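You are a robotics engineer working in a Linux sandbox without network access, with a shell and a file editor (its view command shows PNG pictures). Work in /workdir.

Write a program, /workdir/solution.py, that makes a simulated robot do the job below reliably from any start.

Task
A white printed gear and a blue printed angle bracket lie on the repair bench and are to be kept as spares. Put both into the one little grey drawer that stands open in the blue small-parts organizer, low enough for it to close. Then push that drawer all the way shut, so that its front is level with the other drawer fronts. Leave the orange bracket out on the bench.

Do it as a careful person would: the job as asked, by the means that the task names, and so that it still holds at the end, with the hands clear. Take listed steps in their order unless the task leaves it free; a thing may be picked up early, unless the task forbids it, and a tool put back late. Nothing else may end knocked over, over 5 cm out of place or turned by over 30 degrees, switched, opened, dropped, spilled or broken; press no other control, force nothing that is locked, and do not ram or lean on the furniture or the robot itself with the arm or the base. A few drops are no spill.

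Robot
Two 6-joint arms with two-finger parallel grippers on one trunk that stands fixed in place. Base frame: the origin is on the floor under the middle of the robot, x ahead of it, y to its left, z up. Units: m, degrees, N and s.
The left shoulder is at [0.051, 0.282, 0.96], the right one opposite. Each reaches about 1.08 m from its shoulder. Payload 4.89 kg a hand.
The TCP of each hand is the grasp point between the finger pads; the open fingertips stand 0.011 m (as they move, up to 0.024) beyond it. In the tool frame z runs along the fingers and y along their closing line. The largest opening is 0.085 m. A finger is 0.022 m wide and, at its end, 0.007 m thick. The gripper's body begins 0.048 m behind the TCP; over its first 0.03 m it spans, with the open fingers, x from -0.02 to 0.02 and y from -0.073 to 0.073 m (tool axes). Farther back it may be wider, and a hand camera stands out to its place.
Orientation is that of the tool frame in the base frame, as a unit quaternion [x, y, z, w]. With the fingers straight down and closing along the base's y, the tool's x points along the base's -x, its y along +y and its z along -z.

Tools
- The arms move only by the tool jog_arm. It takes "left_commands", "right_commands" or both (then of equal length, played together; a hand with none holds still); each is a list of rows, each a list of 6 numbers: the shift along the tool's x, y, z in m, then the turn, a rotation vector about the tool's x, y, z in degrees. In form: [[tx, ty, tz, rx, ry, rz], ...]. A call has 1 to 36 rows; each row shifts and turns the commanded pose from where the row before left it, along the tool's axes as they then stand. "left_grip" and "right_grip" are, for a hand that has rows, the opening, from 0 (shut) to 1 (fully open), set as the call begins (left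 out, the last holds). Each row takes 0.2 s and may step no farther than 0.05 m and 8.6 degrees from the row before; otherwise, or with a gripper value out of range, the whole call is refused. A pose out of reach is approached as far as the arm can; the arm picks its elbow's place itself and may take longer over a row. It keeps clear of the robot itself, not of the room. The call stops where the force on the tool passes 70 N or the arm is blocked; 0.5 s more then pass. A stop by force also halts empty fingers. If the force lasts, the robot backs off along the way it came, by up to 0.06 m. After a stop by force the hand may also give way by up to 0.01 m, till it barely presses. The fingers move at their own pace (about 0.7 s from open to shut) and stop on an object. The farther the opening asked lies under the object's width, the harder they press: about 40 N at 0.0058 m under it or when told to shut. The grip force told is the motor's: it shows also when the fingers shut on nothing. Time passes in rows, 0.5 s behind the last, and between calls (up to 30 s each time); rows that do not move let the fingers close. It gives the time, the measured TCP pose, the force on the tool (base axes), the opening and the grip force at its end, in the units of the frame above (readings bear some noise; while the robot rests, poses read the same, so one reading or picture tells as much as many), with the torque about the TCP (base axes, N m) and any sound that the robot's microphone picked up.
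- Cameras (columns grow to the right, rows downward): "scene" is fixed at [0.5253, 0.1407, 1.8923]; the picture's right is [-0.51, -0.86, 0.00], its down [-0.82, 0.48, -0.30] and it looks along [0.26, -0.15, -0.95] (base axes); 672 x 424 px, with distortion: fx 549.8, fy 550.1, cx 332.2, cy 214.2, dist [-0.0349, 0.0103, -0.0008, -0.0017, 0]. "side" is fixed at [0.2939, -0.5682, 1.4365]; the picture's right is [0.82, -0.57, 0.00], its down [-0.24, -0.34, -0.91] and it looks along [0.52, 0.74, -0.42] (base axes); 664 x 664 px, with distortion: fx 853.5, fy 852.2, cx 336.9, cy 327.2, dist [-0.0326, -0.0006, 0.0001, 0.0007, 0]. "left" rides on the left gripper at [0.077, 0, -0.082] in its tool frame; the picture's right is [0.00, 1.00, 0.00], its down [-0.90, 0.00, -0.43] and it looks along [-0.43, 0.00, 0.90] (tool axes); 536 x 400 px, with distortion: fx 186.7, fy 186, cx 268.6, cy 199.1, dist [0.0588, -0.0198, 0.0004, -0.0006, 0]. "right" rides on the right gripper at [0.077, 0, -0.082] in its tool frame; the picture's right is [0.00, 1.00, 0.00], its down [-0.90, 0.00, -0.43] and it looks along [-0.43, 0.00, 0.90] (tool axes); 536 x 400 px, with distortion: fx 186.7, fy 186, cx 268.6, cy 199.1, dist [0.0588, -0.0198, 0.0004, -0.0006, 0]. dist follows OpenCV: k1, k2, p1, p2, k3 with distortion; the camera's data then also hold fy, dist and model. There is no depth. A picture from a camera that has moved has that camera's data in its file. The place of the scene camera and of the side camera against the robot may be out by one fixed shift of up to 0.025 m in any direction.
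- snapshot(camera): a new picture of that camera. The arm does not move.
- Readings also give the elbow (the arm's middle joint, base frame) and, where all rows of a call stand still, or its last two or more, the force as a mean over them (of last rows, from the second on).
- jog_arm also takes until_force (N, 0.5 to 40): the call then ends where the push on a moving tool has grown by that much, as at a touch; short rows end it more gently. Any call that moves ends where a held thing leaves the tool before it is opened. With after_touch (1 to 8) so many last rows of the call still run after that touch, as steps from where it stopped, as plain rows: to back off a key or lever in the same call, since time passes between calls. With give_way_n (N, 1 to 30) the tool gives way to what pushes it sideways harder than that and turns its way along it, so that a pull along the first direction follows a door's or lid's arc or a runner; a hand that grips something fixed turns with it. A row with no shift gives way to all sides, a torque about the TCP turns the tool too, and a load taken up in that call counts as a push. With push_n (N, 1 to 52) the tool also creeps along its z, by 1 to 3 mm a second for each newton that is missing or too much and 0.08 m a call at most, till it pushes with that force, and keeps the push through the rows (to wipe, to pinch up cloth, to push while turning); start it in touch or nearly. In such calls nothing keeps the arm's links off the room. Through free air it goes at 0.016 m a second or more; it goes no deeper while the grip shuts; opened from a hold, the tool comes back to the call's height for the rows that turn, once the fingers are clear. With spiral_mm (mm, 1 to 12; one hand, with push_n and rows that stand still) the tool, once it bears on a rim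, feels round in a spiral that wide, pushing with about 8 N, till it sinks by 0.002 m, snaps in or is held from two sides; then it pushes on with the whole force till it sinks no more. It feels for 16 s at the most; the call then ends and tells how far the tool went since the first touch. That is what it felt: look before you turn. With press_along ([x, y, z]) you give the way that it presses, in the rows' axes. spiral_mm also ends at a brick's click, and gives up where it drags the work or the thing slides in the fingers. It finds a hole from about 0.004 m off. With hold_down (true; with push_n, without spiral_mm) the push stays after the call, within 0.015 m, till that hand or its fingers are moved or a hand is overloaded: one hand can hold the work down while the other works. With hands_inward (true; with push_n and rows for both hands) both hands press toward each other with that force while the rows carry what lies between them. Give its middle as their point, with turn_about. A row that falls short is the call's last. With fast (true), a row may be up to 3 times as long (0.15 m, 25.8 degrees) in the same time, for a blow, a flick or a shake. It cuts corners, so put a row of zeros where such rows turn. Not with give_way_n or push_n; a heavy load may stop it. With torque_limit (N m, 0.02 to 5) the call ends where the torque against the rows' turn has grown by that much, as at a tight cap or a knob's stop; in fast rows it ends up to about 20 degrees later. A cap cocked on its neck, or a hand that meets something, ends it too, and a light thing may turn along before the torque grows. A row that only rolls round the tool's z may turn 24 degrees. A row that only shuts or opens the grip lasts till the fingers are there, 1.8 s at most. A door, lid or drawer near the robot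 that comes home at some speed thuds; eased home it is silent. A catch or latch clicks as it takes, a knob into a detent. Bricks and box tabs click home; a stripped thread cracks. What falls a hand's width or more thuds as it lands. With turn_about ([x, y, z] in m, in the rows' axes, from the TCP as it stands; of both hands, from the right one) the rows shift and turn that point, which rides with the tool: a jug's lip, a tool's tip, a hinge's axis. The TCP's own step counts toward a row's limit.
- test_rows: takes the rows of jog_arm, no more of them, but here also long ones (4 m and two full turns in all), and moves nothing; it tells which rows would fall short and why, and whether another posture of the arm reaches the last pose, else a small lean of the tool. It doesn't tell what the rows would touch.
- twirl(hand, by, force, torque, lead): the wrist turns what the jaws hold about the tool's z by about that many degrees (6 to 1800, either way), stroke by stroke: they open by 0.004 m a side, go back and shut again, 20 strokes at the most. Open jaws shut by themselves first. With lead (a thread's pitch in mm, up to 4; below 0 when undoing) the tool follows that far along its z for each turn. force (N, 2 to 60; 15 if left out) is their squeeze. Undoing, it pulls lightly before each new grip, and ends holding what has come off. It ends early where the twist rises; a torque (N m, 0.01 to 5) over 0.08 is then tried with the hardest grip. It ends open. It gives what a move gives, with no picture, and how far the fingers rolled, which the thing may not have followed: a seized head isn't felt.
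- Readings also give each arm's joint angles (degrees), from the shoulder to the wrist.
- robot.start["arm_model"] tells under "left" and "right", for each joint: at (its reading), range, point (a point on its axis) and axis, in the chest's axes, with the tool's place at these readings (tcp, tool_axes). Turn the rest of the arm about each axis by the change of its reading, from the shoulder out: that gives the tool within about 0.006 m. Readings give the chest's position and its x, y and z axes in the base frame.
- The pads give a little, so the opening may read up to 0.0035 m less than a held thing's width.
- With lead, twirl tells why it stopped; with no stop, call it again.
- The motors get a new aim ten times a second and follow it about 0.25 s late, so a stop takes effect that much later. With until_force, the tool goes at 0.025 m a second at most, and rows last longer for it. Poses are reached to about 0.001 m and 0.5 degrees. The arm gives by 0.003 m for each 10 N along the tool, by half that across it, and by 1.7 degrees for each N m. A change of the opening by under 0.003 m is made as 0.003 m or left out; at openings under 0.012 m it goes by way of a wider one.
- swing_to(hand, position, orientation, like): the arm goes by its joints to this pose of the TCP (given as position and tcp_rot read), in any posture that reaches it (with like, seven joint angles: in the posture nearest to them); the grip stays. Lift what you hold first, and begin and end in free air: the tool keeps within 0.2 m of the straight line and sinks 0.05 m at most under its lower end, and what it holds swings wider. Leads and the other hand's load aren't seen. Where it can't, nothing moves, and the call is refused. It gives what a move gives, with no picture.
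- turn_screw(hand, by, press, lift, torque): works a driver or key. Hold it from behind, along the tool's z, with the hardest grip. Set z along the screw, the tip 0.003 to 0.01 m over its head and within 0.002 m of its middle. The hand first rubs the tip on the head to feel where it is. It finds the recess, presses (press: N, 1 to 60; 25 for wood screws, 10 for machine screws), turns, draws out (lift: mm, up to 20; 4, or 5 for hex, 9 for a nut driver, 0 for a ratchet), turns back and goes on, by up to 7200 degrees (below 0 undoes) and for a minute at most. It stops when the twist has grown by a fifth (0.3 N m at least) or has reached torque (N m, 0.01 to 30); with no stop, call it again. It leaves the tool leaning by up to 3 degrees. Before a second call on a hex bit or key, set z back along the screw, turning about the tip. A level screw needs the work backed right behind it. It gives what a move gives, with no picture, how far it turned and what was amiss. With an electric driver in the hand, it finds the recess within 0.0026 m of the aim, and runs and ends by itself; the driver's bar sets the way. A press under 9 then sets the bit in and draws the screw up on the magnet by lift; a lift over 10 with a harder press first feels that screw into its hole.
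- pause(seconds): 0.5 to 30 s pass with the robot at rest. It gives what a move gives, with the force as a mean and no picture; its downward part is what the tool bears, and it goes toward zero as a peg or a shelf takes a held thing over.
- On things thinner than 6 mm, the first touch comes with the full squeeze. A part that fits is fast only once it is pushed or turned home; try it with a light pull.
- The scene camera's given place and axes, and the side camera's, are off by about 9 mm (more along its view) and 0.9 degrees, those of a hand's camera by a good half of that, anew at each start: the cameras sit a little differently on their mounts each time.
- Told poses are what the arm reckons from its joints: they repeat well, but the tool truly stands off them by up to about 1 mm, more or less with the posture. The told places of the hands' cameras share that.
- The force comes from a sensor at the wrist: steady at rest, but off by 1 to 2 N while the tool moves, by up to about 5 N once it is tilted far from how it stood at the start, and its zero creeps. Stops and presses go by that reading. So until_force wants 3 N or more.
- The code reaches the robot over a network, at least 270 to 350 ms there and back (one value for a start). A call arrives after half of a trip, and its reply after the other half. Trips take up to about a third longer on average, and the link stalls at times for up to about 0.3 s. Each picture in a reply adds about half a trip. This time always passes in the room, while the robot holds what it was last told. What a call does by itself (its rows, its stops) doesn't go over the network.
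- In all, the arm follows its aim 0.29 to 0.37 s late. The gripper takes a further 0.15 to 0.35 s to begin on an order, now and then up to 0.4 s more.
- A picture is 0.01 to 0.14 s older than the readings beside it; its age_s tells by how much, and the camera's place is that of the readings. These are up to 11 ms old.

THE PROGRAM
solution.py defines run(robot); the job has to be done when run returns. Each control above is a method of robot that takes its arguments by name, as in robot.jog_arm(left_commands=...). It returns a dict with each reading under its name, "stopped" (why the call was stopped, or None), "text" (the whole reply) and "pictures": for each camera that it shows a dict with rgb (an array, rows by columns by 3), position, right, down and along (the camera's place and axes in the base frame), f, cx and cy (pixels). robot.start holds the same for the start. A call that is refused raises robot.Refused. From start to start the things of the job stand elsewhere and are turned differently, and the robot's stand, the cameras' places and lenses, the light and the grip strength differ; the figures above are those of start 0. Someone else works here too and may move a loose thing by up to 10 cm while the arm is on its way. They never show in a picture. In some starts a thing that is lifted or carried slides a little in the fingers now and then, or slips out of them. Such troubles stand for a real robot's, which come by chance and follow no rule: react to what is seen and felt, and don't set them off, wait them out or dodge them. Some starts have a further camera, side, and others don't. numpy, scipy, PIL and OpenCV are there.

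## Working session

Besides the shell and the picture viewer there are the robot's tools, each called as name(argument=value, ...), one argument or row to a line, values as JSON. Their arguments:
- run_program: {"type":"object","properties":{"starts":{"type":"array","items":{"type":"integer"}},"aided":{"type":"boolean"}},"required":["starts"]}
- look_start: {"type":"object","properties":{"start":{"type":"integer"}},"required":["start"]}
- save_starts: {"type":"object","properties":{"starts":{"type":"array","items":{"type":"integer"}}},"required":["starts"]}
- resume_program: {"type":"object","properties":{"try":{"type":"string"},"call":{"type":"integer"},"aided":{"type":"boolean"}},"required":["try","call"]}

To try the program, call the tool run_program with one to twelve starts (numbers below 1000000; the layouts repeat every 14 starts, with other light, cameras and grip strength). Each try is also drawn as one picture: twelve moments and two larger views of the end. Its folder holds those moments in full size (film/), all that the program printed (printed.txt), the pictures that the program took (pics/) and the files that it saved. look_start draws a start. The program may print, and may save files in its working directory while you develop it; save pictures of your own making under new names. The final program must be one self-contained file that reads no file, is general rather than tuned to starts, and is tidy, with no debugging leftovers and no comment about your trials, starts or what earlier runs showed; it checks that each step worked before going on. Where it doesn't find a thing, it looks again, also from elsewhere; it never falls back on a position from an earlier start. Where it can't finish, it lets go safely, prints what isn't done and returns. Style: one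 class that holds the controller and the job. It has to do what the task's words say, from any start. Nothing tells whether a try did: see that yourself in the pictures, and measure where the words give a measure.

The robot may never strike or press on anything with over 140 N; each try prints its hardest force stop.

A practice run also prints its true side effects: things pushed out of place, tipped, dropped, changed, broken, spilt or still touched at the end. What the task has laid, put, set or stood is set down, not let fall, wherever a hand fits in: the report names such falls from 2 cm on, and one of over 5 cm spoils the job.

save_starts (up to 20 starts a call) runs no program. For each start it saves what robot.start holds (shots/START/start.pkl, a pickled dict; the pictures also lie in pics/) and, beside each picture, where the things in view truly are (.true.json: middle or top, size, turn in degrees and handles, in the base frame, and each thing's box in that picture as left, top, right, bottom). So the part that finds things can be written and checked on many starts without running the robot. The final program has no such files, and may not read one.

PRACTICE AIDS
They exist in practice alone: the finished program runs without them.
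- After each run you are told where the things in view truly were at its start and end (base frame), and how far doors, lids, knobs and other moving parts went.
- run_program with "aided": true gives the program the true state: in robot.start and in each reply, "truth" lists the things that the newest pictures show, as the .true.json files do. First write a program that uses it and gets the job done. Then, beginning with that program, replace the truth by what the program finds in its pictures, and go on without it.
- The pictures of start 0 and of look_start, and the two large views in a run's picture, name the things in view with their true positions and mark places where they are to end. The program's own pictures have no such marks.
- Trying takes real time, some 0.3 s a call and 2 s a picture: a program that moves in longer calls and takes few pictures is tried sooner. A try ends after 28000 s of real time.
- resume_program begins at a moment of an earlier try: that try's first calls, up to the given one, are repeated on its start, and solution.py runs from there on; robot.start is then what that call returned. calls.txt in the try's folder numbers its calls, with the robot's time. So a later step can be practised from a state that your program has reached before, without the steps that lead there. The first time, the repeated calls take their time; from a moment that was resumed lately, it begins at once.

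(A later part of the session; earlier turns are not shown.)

```bash
cd /workdir && ls && cat core.py
```

```text
aided_core.py
aided_tail.py
core.py
crop.py
dev.py
mont.py
pics
plan_test.py
runs
shots
show.sh
solution.py
start0
summ.py
t1.py
t2.py
t3.py
t4.py
v
"""Put the white gear and the blue bracket into the open drawer of the organizer, then shut it.

A hand pose is (x, y, z, yaw, tilt): the TCP, the heading of the fingers and their lean from straight down
toward that heading. The closing line stays level. The drawer's frame has its origin on the bench under the
middle of the open drawer's front, with x into the organizer and z up.
"""
import itertools

import cv2
import numpy as np
from scipy import ndimage
from scipy.optimize import least_squares
from scipy.spatial.transform import Rotation

HANDS = ("left", "right")
BENCH = 0.9
CLUTTER = 0.085
FULL_OPENING = 0.085

HALF_WIDTH, WALL, DEPTH = 0.0655, 0.003, 0.185
BOTTOM, FLOOR, RIM = 0.0053, 0.008, 0.0655
ROW, COLUMN, CASE_TOP, CASE_SIDE, CASE_DEPTH = 0.07, 0.136, 0.215, 0.071, 0.2
BAR_OUT, BAR_HEIGHT, BAR_HALF, BAR_RADIUS = 0.024, 0.027, 0.0335, 0.004

GEAR_RADIUS, GEAR_DISC, HUB_RADIUS, GEAR_HEIGHT = 0.0248, 0.008, 0.009, 0.018
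LENGTH, WIDTH, HEIGHT, PLATE, UPRIGHT = 0.06, 0.04, 0.036, 0.016, 0.008


def turn(axis, degrees):
    return Rotation.from_euler(axis, degrees, degrees=True).as_matrix()


def wrap(degrees):
    return (degrees + 180.0) % 360.0 - 180.0


def heading(vector):
    return np.degrees(np.arctan2(vector[..., 1], vector[..., 0]))


def grid(*axes):
    return np.stack(np.meshgrid(*axes, indexing="ij"), -1).reshape(-1, len(axes))


def tool_axes(poses):
    """Rotation matrices of hand poses, the tool's axes as columns."""
    yaw, tilt = np.radians(poses[..., 3]), np.radians(poses[..., 4])
    y = np.stack([-np.sin(yaw), np.cos(yaw), 0 * yaw], -1)
    z = np.stack([np.cos(yaw) * np.sin(tilt), np.sin(yaw) * np.sin(tilt), -np.cos(tilt)], -1)
    return np.stack([np.cross(y, z), y, z], -1)


def carried(poses, points):
    """Where points given in the tool frame are at these hand poses."""
    return points @ np.swapaxes(tool_axes(poses), -1, -2) + poses[..., None, :3]


def box_skin(low, high, step):
    """Points on the surface of a box."""
    points = grid(*[np.linspace(a, b, max(2, int(np.ceil((b - a) / step)) + 1)) for a, b in zip(low, high)])
    return points[(np.isclose(points, low) | np.isclose(points, high)).any(1)]


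def ring(radius, z, count):
    angle = np.linspace(0, 2 * np.pi, count, endpoint=False)
    return np.stack([radius * np.cos(angle), radius * np.sin(angle), np.full(count, z)], 1)


def tip_reach(opening):
    """How far the fingertips stand beyond the TCP."""
    return np.sqrt(0.0575 ** 2 - (opening / 2 - 0.0055) ** 2) - 0.0335


def hand_skin(opening):
    """Points on the gripper, its camera and the wrist, in the tool frame."""
    w, tip = opening / 2, tip_reach(opening)
    knuckle = np.array([0.062 + 0.09 * w, -0.064 - 0.54 * w])
    coupler = np.linspace([w + 0.033, tip - 0.049], knuckle, 9)
    finger = np.vstack([
        box_skin((-0.011, w, tip - 0.037), (0.011, w + 0.0075, tip), 0.008),
        box_skin((-0.011, w + 0.013, tip - 0.037), (0.011, w + 0.014, tip - 0.005), 0.008),
        box_skin((-0.0135, w + 0.014, tip - 0.049), (0.0135, w + 0.027, tip - 0.04), 0.009),
        [(x, y, z) for x in (-0.0135, -0.005, 0.005, 0.0135) for y, z in coupler],
        [(x, y, z) for x in (-0.0195, 0.0195) for y, z in np.linspace([w + 0.013, tip - 0.052], [0.02, -0.085], 9)]])
    camera = box_skin((-0.013,) * 3, (0.013,) * 3, 0.013) @ turn("y", -25).T + (0.083, 0, -0.095)
    stalk = np.linspace((0.037, 0, -0.111), (0.072, 0, -0.095), 5)
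    body = [ring(0.039, z, 16) for z in np.arange(-0.09, -0.24, -0.018)]
    side_box = box_skin((-0.053, -0.018, -0.123), (-0.038, 0.018, -0.079), 0.012)
    return np.vstack([finger, finger * (1, -1, 1), camera, stalk, side_box, *body])


def gear_model():
    """Shape, resting poses and grips (centre, closing axis, width, lowest height of the pads) of the gear."""
    corners = np.vstack([ring(GEAR_RADIUS, 0, 32), ring(GEAR_RADIUS, GEAR_DISC, 32), ring(HUB_RADIUS, GEAR_HEIGHT, 16)])
    around = ring(1, 0, 24)[:12]
    rests = [
        dict(turn=np.eye(3), grips=[((0, 0, 0), a, 2 * HUB_RADIUS, GEAR_DISC + 0.0012) for a in around]),
        dict(turn=turn("x", 180), grips=[((0, 0, 0), a, 2 * GEAR_RADIUS, 0.006) for a in around])]
    return dict(corners=corners, skin=corners, centre=np.array([0, 0, 0.0055]), rests=rests, slides=(0.0,))


def bracket_model():
    """The same for the bracket: a plate along x with an upright wall at its +x end."""
    plate = (-LENGTH / 2, -WIDTH / 2, 0), (LENGTH / 2, WIDTH / 2, PLATE)
    wall = (LENGTH / 2 - UPRIGHT, -WIDTH / 2, PLATE), (LENGTH / 2, WIDTH / 2, HEIGHT)
    x, y, z = np.eye(3)
    wall_x = (LENGTH - UPRIGHT) / 2
    on_side = [((wall_x, 0, HEIGHT - 0.005), x, UPRIGHT, 0.02), ((-0.005, 0, PLATE / 2), z, PLATE, 0.018)]
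    lean = np.degrees(np.arctan2(HEIGHT - PLATE, LENGTH - UPRIGHT))
    rests = [
        dict(turn=np.eye(3), grips=[((wall_x, 0, 0), x, UPRIGHT, PLATE + 0.0025), ((0.018, 0, 0), y, WIDTH, 0.008)]),
        dict(turn=turn("x", 90), grips=on_side),
        dict(turn=turn("x", -90), grips=on_side),
        dict(turn=turn("y", 180 + lean), grips=[((0.01, 0, PLATE / 2), y, WIDTH, 0.012)]),
        dict(turn=turn("y", 90), grips=[((0, 0, PLATE / 2), z, PLATE, 0.036)])]
    return dict(corners=np.vstack([box_skin(*plate, 1), box_skin(*wall, 1)]),
                skin=np.vstack([box_skin(*plate, 0.008), box_skin(*wall, 0.008)]),
                centre=np.array([0.0034, 0, 0.0103]), rests=rests, slides=(0.0, 0.006))


MODELS = {"gear": gear_model(), "bracket": bracket_model()}


class GiveUp(Exception):
    """The job can't be carried on."""


class SparesJob:
    def __init__(self, robot):
        self.robot = robot
        self.state = robot.start
        self.drawer = None
        self.clutter = None
        self.stowed = {}
        self.arms = {hand: self.measure_arm(hand) for hand in HANDS}

    # ------------------------------------------------------------------ arm geometry

    def measure_arm(self, hand):
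        model = self.robot.start["arm_model"][hand]
        point = np.array(model["point"]) + self.robot.start["chest position"]
        across = np.array(model["axis"][1])
        in_plane = point - np.outer(point @ across, across)
        return dict(base=point[0], offset=(point[5] - point[0]) @ across,
                    upper=np.linalg.norm(in_plane[3] - in_plane[1]), fore=np.linalg.norm(in_plane[4] - in_plane[3]),
                    wrist=np.linalg.norm(point[6] - point[5]), limits=np.array(model["range"]),
                    tool=np.linalg.norm(model["tcp"] - np.array(model["point"][5]) - (point[6] - point[5])
                                        * 0) * 0 + 0.2418)

    def strain(self, hand, poses):
        """0 for a comfortable arm posture, growing toward the joints' ends, infinite out of reach."""
        arm = self.arms[hand]
        axes = tool_axes(poses)
        wrist = poses[..., :3] - arm["tool"] * axes[..., 2] - arm["base"]
        radius = np.hypot(wrist[..., 0], wrist[..., 1])
        azimuth = np.radians(heading(wrist)) - np.arcsin(np.clip(arm["offset"] / radius, -1, 1))
        ahead = np.stack([np.cos(azimuth), np.sin(azimuth), 0 * azimuth], -1)
        link = np.cross(axes[..., 2], np.cross((0, 0, 1), ahead))
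        link /= np.linalg.norm(link, axis=-1, keepdims=True)
        wrist = wrist - arm["wrist"] * link
        out = (wrist * ahead).sum(-1)
        cosine = (out ** 2 + wrist[..., 2] ** 2 - arm["upper"] ** 2 - arm["fore"] ** 2) / (2 * arm["upper"] * arm["fore"])
        elbow = np.degrees(np.arccos(np.clip(cosine, -1, 1)))
        roll = np.degrees(np.arccos(np.clip(-(link * axes[..., 0]).sum(-1), -1, 1)))
        possible = ((elbow > 13) & (elbow < arm["limits"][3, 1] - 8) & (roll < arm["limits"][6, 1] - 10) & (out > 0.08)
                    & (wrist[..., 2] + arm["base"][2] > BENCH + CLUTTER + 0.06))
        strain = (np.maximum(0, 30 - elbow) / 12) ** 2 + (np.maximum(0, elbow - 140) / 12) ** 2 + (roll / 150) ** 4
        return np.where(possible, strain, np.inf)

    def bearing(self, hand, point):
        """The heading in which the arm stretches to reach this point."""
        arm = self.arms[hand]
        away = np.asarray(point)[:2] - arm["base"][:2]
        return heading(away) - np.degrees(np.arcsin(np.clip(arm["offset"] / np.linalg.norm(away), -1, 1)))

    def unwound(self, hand, pose):
        """The pose with its yaw taken the way round that the wrist can turn."""
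        bearing = self.bearing(hand, pose[:3] - self.arms[hand]["tool"] * tool_axes(pose)[:, 2])
        return np.array([*pose[:3], bearing + wrap(pose[3] - bearing), pose[4]])

    # ------------------------------------------------------------------ moving

    def tcp(self, hand):
        return np.array(self.state[f"{hand}_position"]), Rotation.from_quat(self.state[f"{hand}_tcp_rot"]).as_matrix()

    def pose(self, hand):
        position, axes = self.tcp(hand)
        yaw = heading(axes[:, 1]) - 90
        ahead = turn("z", yaw)[:, 0]
        return self.unwound(hand, np.array([*position, yaw, np.degrees(np.arctan2(axes[:, 2] @ ahead, -axes[2, 2]))]))

    def width(self, hand):
        return self.state[f"{hand}_width"]

    def line(self, hand, start, end, step):
        """Poses from start to end, straight but for a bow round the arm's own base."""
        start, end = self.unwound(hand, start), self.unwound(hand, end)
        change = end - start
        count = int(max(1, np.ceil(np.linalg.norm(change[:3]) / step), np.ceil(np.hypot(*change[3:]) / 7.5)))
        poses = start + np.outer(np.arange(1, count + 1) / count, change)
        base = self.arms[hand]["base"][:2]
        radius = np.linalg.norm(poses[:, :2] - base, axis=1, keepdims=True)
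        least = min(0.35, np.linalg.norm(start[:2] - base), np.linalg.norm(end[:2] - base))
        poses[:, :2] = base + (poses[:, :2] - base) * np.maximum(1, least / radius)
        return poses

    def move(self, hand, *stations, step=0.04, opening=None, **options):
        """Go through the stations. Returns why the robot stopped early, or None."""
        poses = [self.pose(hand)]
        for station in stations:
            poses.extend(self.line(hand, poses[-1], np.asarray(station, float), step))
        if opening is not None:
            options[f"{hand}_grip"] = float(np.clip(opening / FULL_OPENING, 0, 1))
        for first in range(1, len(poses), 35):
            position, axes = self.tcp(hand)
            rows = []
            for pose in poses[first:first + 35]:
                shift = axes.T @ (pose[:3] - position)
                spin = Rotation.from_matrix(axes.T @ tool_axes(pose)).as_rotvec(degrees=True)
                shift *= min(1, 0.049 / max(np.linalg.norm(shift), 1e-9))
                spin *= min(1, 8.5 / max(np.linalg.norm(spin), 1e-9))
                rows.append([*map(float, shift), *map(float, spin)])
                position, axes = position + axes @ shift, axes @ Rotation.from_rotvec(spin, degrees=True).as_matrix()
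            self.state = self.robot.jog_arm(**{f"{hand}_commands": rows + [[0.0] * 6]}, **options)
            if self.state["stopped"]:
                return self.state["stopped"]
        return None

    def grip(self, hand, opening):
        self.state = self.robot.jog_arm(**{f"{hand}_commands": [[0.0] * 6] * 2,
                                           f"{hand}_grip": float(np.clip(opening / FULL_OPENING, 0, 1))})

    def travel(self, hand, goal, opening=None, step=0.04):
        """Go to a pose in free air, by way of the lower end's raised twin if the heights differ much."""
        start = self.pose(hand)
        stations = [goal]
        if start[2] - goal[2] > 0.06 and np.linalg.norm(start[:2] - goal[:2]) > 0.15:
            above = np.array(goal) + (0, 0, 0.05, 0, 0)
            if np.isfinite(self.strain(hand, above)):
                stations.insert(0, above)
        return self.move(hand, *stations, opening=opening, step=step)

    def park(self, hand):
        base = self.arms[hand]["base"]
        pose = self.pose(hand)
        rest = np.array([base[0] + 0.4, base[1], BENCH + 0.33, 0.0, 0.0])
        if np.linalg.norm(pose[:3] - rest[:3]) > 0.03:
            self.move(hand, rest)

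    # ------------------------------------------------------------------ clearance

    def to_drawer(self, points):
        x, y, z, yaw, _ = self.drawer
        return (points - (x, y, z)) @ turn("z", yaw)

    def from_drawer(self, poses):
        """Hand poses given in the drawer's frame, in the base frame."""
        x, y, z, yaw, _ = self.drawer
        poses = np.array(poses, float)
        poses[..., :3] = poses[..., :3] @ turn("z", yaw).T + (x, y, z)
        poses[..., 3] += yaw
        return poses

    def furniture_gap(self, points):
        """Distance of points from the drawer's walls, the organizer and the handles."""
        out = self.drawer[4]
        boxes = [((0, -HALF_WIDTH, 0), (WALL, HALF_WIDTH, RIM)),
                 ((0, -HALF_WIDTH, 0), (out, WALL - HALF_WIDTH, RIM)),
                 ((0, HALF_WIDTH - WALL, 0), (out, HALF_WIDTH, RIM)),
                 ((-BAR_OUT - BAR_RADIUS, -BAR_HALF, 0), (0, BAR_HALF, BAR_HEIGHT + BAR_RADIUS)),
                 ((out, -CASE_SIDE, RIM), (out + CASE_DEPTH, 3.5 * COLUMN, CASE_TOP)),
                 ((out - BAR_OUT - BAR_RADIUS, HALF_WIDTH, 0), (out + CASE_DEPTH, 3.5 * COLUMN, RIM))]
        boxes += [((out - BAR_OUT - BAR_RADIUS, -BAR_HALF, BAR_HEIGHT + row * ROW - BAR_RADIUS),
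                   (out, 3.5 * COLUMN, BAR_HEIGHT + row * ROW + BAR_RADIUS)) for row in (1, 2)]
        local = np.moveaxis(self.to_drawer(points).astype(np.float32), -1, 0).copy()
        nearest = np.inf
        for low, high in boxes:
            nearest = np.minimum(nearest, sum(np.maximum(0, np.abs(c - np.float32((a + b) / 2)) - np.float32((b - a) / 2)) ** 2
                                              for c, a, b in zip(local, low, high)))
        return np.sqrt(nearest)

    def clutter_gap(self, points):
        if self.clutter is None:
            return np.ones(points.shape[:-1])
        corner, cell, distance = self.clutter
        index = np.moveaxis((points - corner) / cell, -1, 0)
        return ndimage.map_coordinates(distance, index, order=1, cval=1.0)

    @staticmethod
    def placed(thing, what="skin"):
        return thing["model"][what] @ thing["axes"].T + thing["origin"]

    @staticmethod
    def cheapest(costs, extra, limit=1500):
        """Index and total of the lowest costs[i] + extra(i), trying as few i as it can."""
        best, total = None, np.inf
        for index in np.argsort(costs)[:limit]:
            if costs[index] >= total:
                break
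            value = costs[index] + extra(index)
            if value < total:
                best, total = index, value
        return best, total

    # ------------------------------------------------------------------ planning

    @staticmethod
    def settling(model, axes):
        """For a thing let go in these orientations: its lean from the nearest low resting pose, and its fall."""
        up = axes[..., 2, :]
        lean, height = [], []
        for rest in model["rests"]:
            heights = model["corners"] @ rest["turn"][2]
            if np.ptp(heights) < RIM - FLOOR - 0.01:
                lean.append(np.degrees(np.arccos(np.clip(up @ rest["turn"][2], -1, 1))))
                height.append(model["centre"] @ rest["turn"][2] - heights.min())
        fall = up @ model["centre"] - (up @ model["corners"].T).min(-1) - np.array(height)[np.argmin(lean, 0)]
        return np.min(lean, 0), fall

    def drawer_tilt(self, hand):
        """The least lean of the hand at which it reaches well into the drawer; None if it can't."""
        for tilt in range(20, 46, 5):
            if self.strain(hand, self.from_drawer([0.06, 0, 0.06, 0, tilt])) < 0.8:
                return tilt
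        return None

    def grasps(self, hand, thing, release_tilt):
        """The clear ways to take the thing, best first, for letting it go at about the given lean of the hand."""
        model, found = thing["model"], []
        for centre, axis, width, low in model["rests"][thing["rest"]]["grips"]:
            centre, axis = thing["axes"] @ centre + thing["origin"], thing["axes"] @ axis
            opening = width + 0.018
            skin = hand_skin(opening)
            for flip, tilt, slide in itertools.product((90, -90), range(-45, 41, 5), model["slides"]):
                pose = np.array([0, 0, 0, heading(axis) + flip, tilt], float)
                axes, lean = tool_axes(pose), np.radians(tilt)
                tip = centre + turn("z", pose[3])[:, 0] * (slide + 0.008 * np.sin(lean))
                tip[2] = self.drawer[2] + low + 0.011 * abs(np.sin(lean))
                pose[:3] = tip - axes[:, 2] * tip_reach(width)
                tilts = (tilt,) if release_tilt is None else (release_tilt - 5, release_tilt, release_tilt + 5)
                if release_tilt is None:
                    tilts = range(-10, 46, 5)
                leans = self.settling(model, tool_axes(np.array([[0, 0, 0, 0, t] for t in tilts], float))
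                                      @ axes.T @ thing["axes"])[0]
                above = pose + (0, 0, CLUTTER - low + 0.02, 0, 0)
                above[:2] -= 0.03 * axes[:2, 2]
                path = np.linspace(pose, above, 5)
                strain = self.strain(hand, path).max()
                if leans.min() > 32 or not np.isfinite(strain):
                    continue
                points = carried(path, skin)
                gap = min(self.furniture_gap(points).min(), self.clutter_gap(points).min() + 0.002)
                if gap > 0.002 and points[..., 2].min() > self.drawer[2] + 0.002:
                    cost = (strain + (leans.min() / 20) ** 2 + (tilt / (20 if width < 0.02 and low < 0.012 else 50)) ** 2
                            + (0.006 / gap) ** 2 + 2 * (width > 0.03) - 20 * slide
                            + 0.2 * (wrap(pose[3] - self.bearing(hand, tip)) / 90) ** 2)
                    found.append(dict(cost=cost, pose=pose, above=above, width=width, opening=opening, gap=gap))
        return sorted(found, key=lambda grasp: grasp["cost"])

    @staticmethod
    def in_hand(thing, pose):
        axes = tool_axes(pose)
        return dict(thing, axes=axes.T @ thing["axes"], origin=axes.T @ (thing["origin"] - pose[:3]))

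    @staticmethod
    def let_go_at(held, pose):
        axes = tool_axes(pose)
        return dict(held, axes=axes @ held["axes"], origin=axes @ held["origin"] + pose[:3])

    def drawer_place(self, hand, held, width, last):
        """Where and how to set the held thing down in the drawer: deep if another follows, else on free floor."""
        options = grid(np.arange(0.03, 0.112, 0.004), np.arange(-0.032, 0.033, 0.008), np.arange(-20, 21, 10),
                       np.arange(10, 46, 5), (0, 0.006, 0.012))
        poses = np.zeros((len(options), 5))
        poses[:, 3:] = options[:, 2:4]
        corners = carried(poses, self.placed(held, "corners"))
        middle = (corners.min(1) + corners.max(1)) / 2
        poses[:, :2] = options[:, :2] - middle[:, :2]
        poses[:, 2] = FLOOR + options[:, 4] - corners[..., 2].min(1)
        corners += poses[:, None, :3]
        lean, fall = self.settling(held["model"], tool_axes(poses) @ held["axes"])
        front = corners[..., 0].min(1)
        side = HALF_WIDTH - WALL - np.abs(corners[..., 1]).max(1)
        cost = (lean / 20) ** 2 + options[:, 4] / 0.003 + (options[:, 2] / 30) ** 2
        cost += (np.maximum(0, 0.014 - front) / 0.005) ** 2 + (np.maximum(0, 0.01 - side) / 0.005) ** 2
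        if not last:
            cost += (np.maximum(0, 0.07 - front) / 0.008) ** 2
        if self.stowed:
            others = self.to_drawer(np.vstack([self.placed(other) for other in self.stowed.values()]))
            directions = ring(1, 0, 36).T
            apart = ((corners @ directions).min(1) - (others @ directions).max(0)).max(1)
            cost += np.where(apart > 0.001, (np.maximum(0, 0.012 - apart) / 0.004) ** 2, np.inf)
        cost[(fall + options[:, 4] > 0.016) | (lean > 33) | (front < 0.008) | (side < 0.004)] = np.inf
        poses = self.from_drawer(poses)
        cost += self.strain(hand, poses)
        opening = width + 0.01
        skin = np.vstack([hand_skin(opening), self.placed(held)])
        ways = {}

        def way_in(index):
            best = np.inf
            gap = self.furniture_gap(carried(poses[index], skin)).min()
            if gap < 0.003:
                return best
            for back, more_tilt in ((0, 0), (0.02, 0), (0.04, 0), (0, 8), (-0.012, 8), (0.03, 8)):
                above = poses[index] + (*(-back * turn("z", self.drawer[3])[:2, 0]), 0, 0, more_tilt)
                above[2] += self.drawer[2] + RIM + 0.014 - carried(above, skin)[:, 2].min()
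                path = np.linspace(poses[index], above, 8)
                strain = self.strain(hand, path[1:]).max()
                if strain < best:
                    least = min(gap, self.furniture_gap(carried(path[1:], skin)).min())
                    value = strain + (0.008 / least) ** 2 + more_tilt / 16 if least > 0.003 else np.inf
                    if value < best:
                        best, ways[index] = value, (above, least)
            return best

        index, total = self.cheapest(cost + 0.5, way_in)
        if index is None:
            return None
        return dict(pose=poses[index], above=ways[index][0], opening=opening, lift=options[index, 4], cost=total,
                    info=(options[index].round(3), round(ways[index][1], 4), lean[index].round(), fall[index].round(4)))
```

```bash
cd /workdir && cat aided_tail.py && cat dev.py mont.py plan_test.py show.sh && nproc && free -g
```

```text
import pickle,builtins
OUT=[]
def print(*a): OUT.append(' '.join(map(str,a)))
class Aided(SparesJob):
    log=[]
    def snap(self,cam,tag):
        r=self.robot.snapshot(camera=cam); self.truth=r['truth']
        self.log.append(dict(tag=tag,cam=cam,pic=r['pictures'][cam],truth=r['truth'],state={k:v for k,v in self.state.items() if k not in('pictures','truth','arm_model')}))
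    def true_thing(self,name):
        T=[t for t in self.truth if t['name']=='printed '+name]
        if name=='bracket' and len(T)>1:
            T=[t for t in T if np.linalg.norm(np.array(t['centre'])-self.orange)>0.004] or T
        t=T[0]; print('  truth',name,t['centre'],t['yaw'],t['tilt'],t['foot_top_z'])
        return dict(name=name,model=MODELS[name],rest=0,axes=turn('z',t['yaw']),origin=np.array([*t['centre'][:2],0.9]),tilt=t['tilt'],z=t['foot_top_z'][0])
    def viewpoint(self,hand,target,swing,slant,height=0.2):
        o=grid(np.arange(-100,101,10),np.arange(-15,61,5),np.arange(0,36,5)).astype(float)
        o=o[(o[:,1]-o[:,2]>=-15)&(o[:,1]-o[:,2]<=28)]
        poses=np.zeros((len(o),5)); poses[:,3]=self.bearing(hand,target)+o[:,0]; poses[:,4]=o[:,2]
        ahead=np.stack([np.cos(np.radians(poses[:,3])),np.sin(np.radians(poses[:,3]))],1)
        poses[:,:2]=target[:2]-ahead*height*np.tan(np.radians(o[:,1:2])); poses[:,2]=BENCH+height
        poses[:,:3]-=tool_axes(poses)@np.array([0.077,0,-0.082])
        cost=((o[:,0]-swing)/30)**2+((o[:,1]-slant)/10)**2+(o[:,2]/15)**2+self.strain(hand,poses)
        skin=hand_skin(FULL_OPENING)
        i,_=self.cheapest(cost,lambda i:0 if self.furniture_gap(carried(poses[i],skin)).min()>0.025 else np.inf)
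        return None if i is None else poses[i]
    def reachable(self,hand,pose):
        pose=np.array(pose,float)
        for _ in range(40):
            if self.strain(hand,pose)<1.5: break
            if pose[4]<30: pose[4]+=2.5
            away=pose[:2]-self.arms[hand]['base'][:2]; pose[:2]-=0.008*away/np.linalg.norm(away)
        return pose
    def say(self,hand,what,stop=None):
        s=self.state; print(f"  [{s['time_s']}] {what}: stop={stop} w={s[hand+'_width']} gf={s[hand+'_grasp_force']} F={s[hand+'_wrist_force']} pose={self.pose(hand).round(4).tolist()}",[l for l in s['text'].split('\n') if 'sound' in l or 'heard' in l])
    def run(self):
        self.truth=self.robot.start['truth']
        d=[t for t in self.truth if t['name']=='spare drawer'][0]; ax=-np.array(d['axis']); ax/=np.linalg.norm(ax)
        self.drawer=np.array([*(np.array(d['handles'][0])+ax*0.024)[:2],0.9,heading(ax),0.13])
        B=[t for t in self.truth if t['name']=='printed bracket']; self.orange=np.array(B[-1]['centre']) if len(B)>1 else np.zeros(3)
        hand=min(HANDS,key=lambda h:np.linalg.norm(self.arms[h]['base'][:2]-self.drawer[:2]))
        self.park([h for h in HANDS if h!=hand][0])
        for p in [(-0.07,0,0.2,0,20),(-0.05,-0.07,0.14,40,20),(-0.05,0.07,0.14,-40,20),(-0.08,0,0.14,0,0)]:
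            self.say(hand,'look',self.travel(hand,self.reachable(hand,self.from_drawer(p)))); self.snap(hand,'drawer')
        tilt=self.drawer_tilt(hand)
        for name in ('gear','bracket'):
          for attempt in range(3):
            self.snap('scene','find'); self.truth=self.truth+self.robot.start['truth']
            if name=='bracket': self.truth=[t for t in self.truth if t['name']=='printed bracket' and np.linalg.norm(np.array(t['centre'])-self.orange)>0.004]
            th=self.true_thing(name)
            for swing,slant in ((0,25),(-70,15),(70,15),(0,-12)):
                p=self.viewpoint(hand,th['origin'],swing,slant)
                stop=self.travel(hand,p,opening=FULL_OPENING); self.snap(hand,name)
                if stop: self.say(hand,'look',stop)
                try: th=self.true_thing(name)
                except IndexError: print('not in view')
            if abs(th['tilt'])>10 or th['z']<0.85 or self.to_drawer(th['origin'])[0]>0 and abs(self.to_drawer(th['origin'])[1])<0.06: print('ODD POSE'); self.snap('side','odd'); break
            G=self.grasps(hand,th,tilt)
            if not G: print('NO GRASP'); break
            g=G[0]
            self.travel(hand,g['above']); self.snap(hand,name+' above'); th2=self.true_thing(name)
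            if np.linalg.norm(th2['origin']-th['origin'])>0.003: print('MOVED'); continue
            near=g['pose']+(g['above']-g['pose'])*0.12
            self.move(hand,near,opening=g['opening'],step=0.015)
            self.say(hand,'down',self.move(hand,g['pose'],step=0.003,until_force=4)); print('  aim',g['pose'].round(4))
            self.grip(hand,0); self.say(hand,'grip')
            held=self.in_hand(th,self.pose(hand))
            p=self.drawer_place(hand,held,g['width'],name=='bracket'); print('  place',p['info'],p['pose'].round(4))
            stop=self.move(hand,g['above'],step=0.02); self.say(hand,'lift',stop); self.snap(hand,name+' held')
            try: self.true_thing(name)
            except IndexError: pass
            if stop or self.width(hand)<0.003: print('LOST'); continue
            before=p['above'].copy(); before[:2]-=0.08*turn('z',self.drawer[3])[:2,0]; before[2]=max(before[2],g['above'][2])
            stop=self.move(hand,before,p['above'],step=0.03); self.say(hand,'carry',stop); self.snap(hand,name+' held')
            try: self.true_thing(name)
            except IndexError: pass
            if stop or self.width(hand)<0.003:
                print('LOST'); self.move(hand,self.pose(hand)+(*(-0.03*turn('z',self.drawer[3])[:2,0]),0.02,0,0)); continue
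            near=p['pose']+(p['above']-p['pose'])*0.12
            self.say(hand,'in',self.move(hand,near,step=0.005,until_force=5))
            self.say(hand,'touch',self.move(hand,p['pose']-(0,0,0.004,0,0),step=0.0015,until_force=3))
            self.grip(hand,p['opening']); self.say(hand,'open')
            self.say(hand,'out',self.move(hand,p['above'],step=0.015))
            self.travel(hand,self.reachable(hand,self.from_drawer((0.03,0,0.15,0,15))),opening=FULL_OPENING); self.snap(hand,'inside')
            try: self.stowed[name]=self.true_thing(name)
            except IndexError: print('not seen'); self.stowed[name]=self.let_go_at(held,p['pose'])
            self.travel(hand,self.reachable(hand,self.from_drawer((-0.05,0,0.14,0,15))))
            break
        def push_pose(x,tilt):
            lean=np.radians(tilt); z=np.array([np.sin(lean),0,-np.cos(lean)]); up=np.array([np.cos(lean),0,np.sin(lean)])
            tcp=np.array([x-BAR_OUT,0,BAR_HEIGHT])-(BAR_RADIUS+0.011)*up-(tip_reach(0)-0.006)*z
            return self.from_drawer([*tcp,0,tilt])
        tilt=next(t for t in (30,35,40,45) if self.strain(hand,push_pose(0.14,t))<1.0 or t==45); print('push tilt',tilt,self.strain(hand,push_pose(0.14,tilt)))
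        self.travel(hand,push_pose(-0.02,tilt)+(0,0,0.08,0,0),opening=0)
        self.say(hand,'down',self.move(hand,push_pose(-0.02,tilt),step=0.02))
        for x in (0.122,):
            self.say(hand,'push',self.move(hand,push_pose(x,tilt),step=0.005,until_force=15))
        self.say(hand,'push',self.move(hand,push_pose(0.14,tilt),step=0.001,until_force=6)); print('  aim',push_pose(0.13,tilt).round(4))
        self.move(hand,push_pose(0.07,tilt),push_pose(0.03,tilt)+(0,0,0.06,0,0),step=0.02)
        self.travel(hand,self.reachable(hand,self.from_drawer((0.0,0,0.15,0,15))),opening=FULL_OPENING); self.snap(hand,'shut')

def run(robot):
    j=Aided(robot); j.log=[]
    try: j.run()
    finally: pickle.dump(j.log,open('log.pkl','wb')); open('out.txt','w').write('\n'.join(OUT)); builtins.print([l for l in OUT if l[:4] in ('LOST','MOVE','ODD ','NO G')])
import json,cv2,numpy as np,pickle
from scipy.spatial.transform import Rotation as Rot
np.set_printoptions(precision=4,suppress=True,linewidth=160)
def load(path):
    d=json.load(open(path.replace('.png','.json'))); d={k:(np.array(v) if isinstance(v,list) else v) for k,v in d.items()}
    d['rgb']=cv2.imread(path)[:,:,::-1].copy(); return d
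def proj(p,X,dt=None,dr=None):
    R=np.array([p['right'],p['down'],p['along']]).T; t=p['position']
    if dt is not None: t=t+R@dt; R=R@Rot.from_rotvec(dr).as_matrix()
    c=(X-t)@R; x=c[...,0]/c[...,2]; y=c[...,1]/c[...,2]; k1,k2,p1,p2,k3=p['dist']; r2=x*x+y*y
    g=1+r2*(k1+r2*(k2+r2*k3))
    return np.stack([p['f']*(x*g+2*p1*x*y+p2*(r2+2*x*x))+p['cx'],p['fy']*(y*g+p1*(r2+2*y*y)+2*p2*x*y)+p['cy']],-1)
def frame(yaw,tilt):
    return (Rot.from_euler('z',yaw,degrees=True)*Rot.from_euler('y',180-tilt,degrees=True)).as_matrix()
import cv2,sys,numpy as np
def mont(files,out,cols,w=None,h=None,labels=None):
    ims=[cv2.imread(f) if isinstance(f,str) else f for f in files]
    w=w or max(i.shape[1] for i in ims); h=h or max(i.shape[0] for i in ims)
    rows=(len(ims)+cols-1)//cols
    M=np.zeros((rows*h,cols*w,3),np.uint8)
    for k,im in enumerate(ims):
        s=min(w/im.shape[1],h/im.shape[0])
        im=cv2.resize(im,(int(im.shape[1]*s),int(im.shape[0]*s)),interpolation=cv2.INTER_AREA if s<1 else cv2.INTER_CUBIC)
        if labels: cv2.putText(im,str(labels[k]),(5,20),0,0.6,(0,255,255),2)
        M[k//cols*h:k//cols*h+im.shape[0],k%cols*w:k%cols*w+im.shape[1]]=im
    cv2.imwrite(out,M)
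import pickle,json,time,sys,types
from core import *
np.set_printoptions(precision=3,suppress=True,linewidth=170)
def truth(i):
    T={}
    for c in ('scene','side','left','right'):
        for t in json.load(open(f'shots/{i}/pics/000_{c}.true.json'))['things']: T.setdefault(t['name'],t)
    return T
def thing(name,t):
    return dict(name=name,model=MODELS[name],rest=0,axes=turn('z',t['yaw']),origin=np.array([*t['centre'][:2],0.9]))
if __name__=='__main__':
  for i in map(int,sys.argv[1:]):
    j=SparesJob(types.SimpleNamespace(start=pickle.load(open(f'shots/{i}/start.pkl','rb'))))
    T=truth(i); d=T['spare drawer']; ax=-np.array(d['axis']); ax/=np.linalg.norm(ax)
    j.drawer=np.array([*(np.array(d['handles'][0])+ax*0.024)[:2],0.9,heading(ax),0.13])
    hand=min(HANDS,key=lambda h:np.linalg.norm(j.arms[h]['base'][:2]-j.drawer[:2]))
    tilt=j.drawer_tilt(hand); print('==',i,hand,tilt)
    for name in ('gear','bracket'):
        th=thing(name,T['printed '+name]); t=time.time()
        G=j.grasps(hand,th,tilt); t1=time.time()
        if not G: print('  ',name,'no grasp'); continue
        g=G[0]; held=j.in_hand(th,g['pose']); p=j.drawer_place(hand,held,g['width'],name=='bracket')
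        print('  ',name,len(G),g['pose'],g['width'],round(g['cost'],2),'|',p and (p['info'],round(p['cost'],2),(p['above']-p['pose'])),round(t1-t,1),round(time.time()-t1,1))
        if p: j.stowed[name]=j.let_go_at(held,p['pose'])
cut -c1-600 $1/out.txt | sed -E 's/stopped in row ([0-9]+) \([a-z]+ hand\): /r\1 /; s/; the commanded pose now lies on the row.s line, as far along as the tool got//; s/the force on the tool changed by as much as was asked/FORCE/; s/np.float[0-9]+//g; s/ \[\]$//' | uniq | grep -v ' look:'
2
               total        used        free      shared  buff/cache   available
Mem:               3           0           3           0           0           3
Swap:              0           0           0
```

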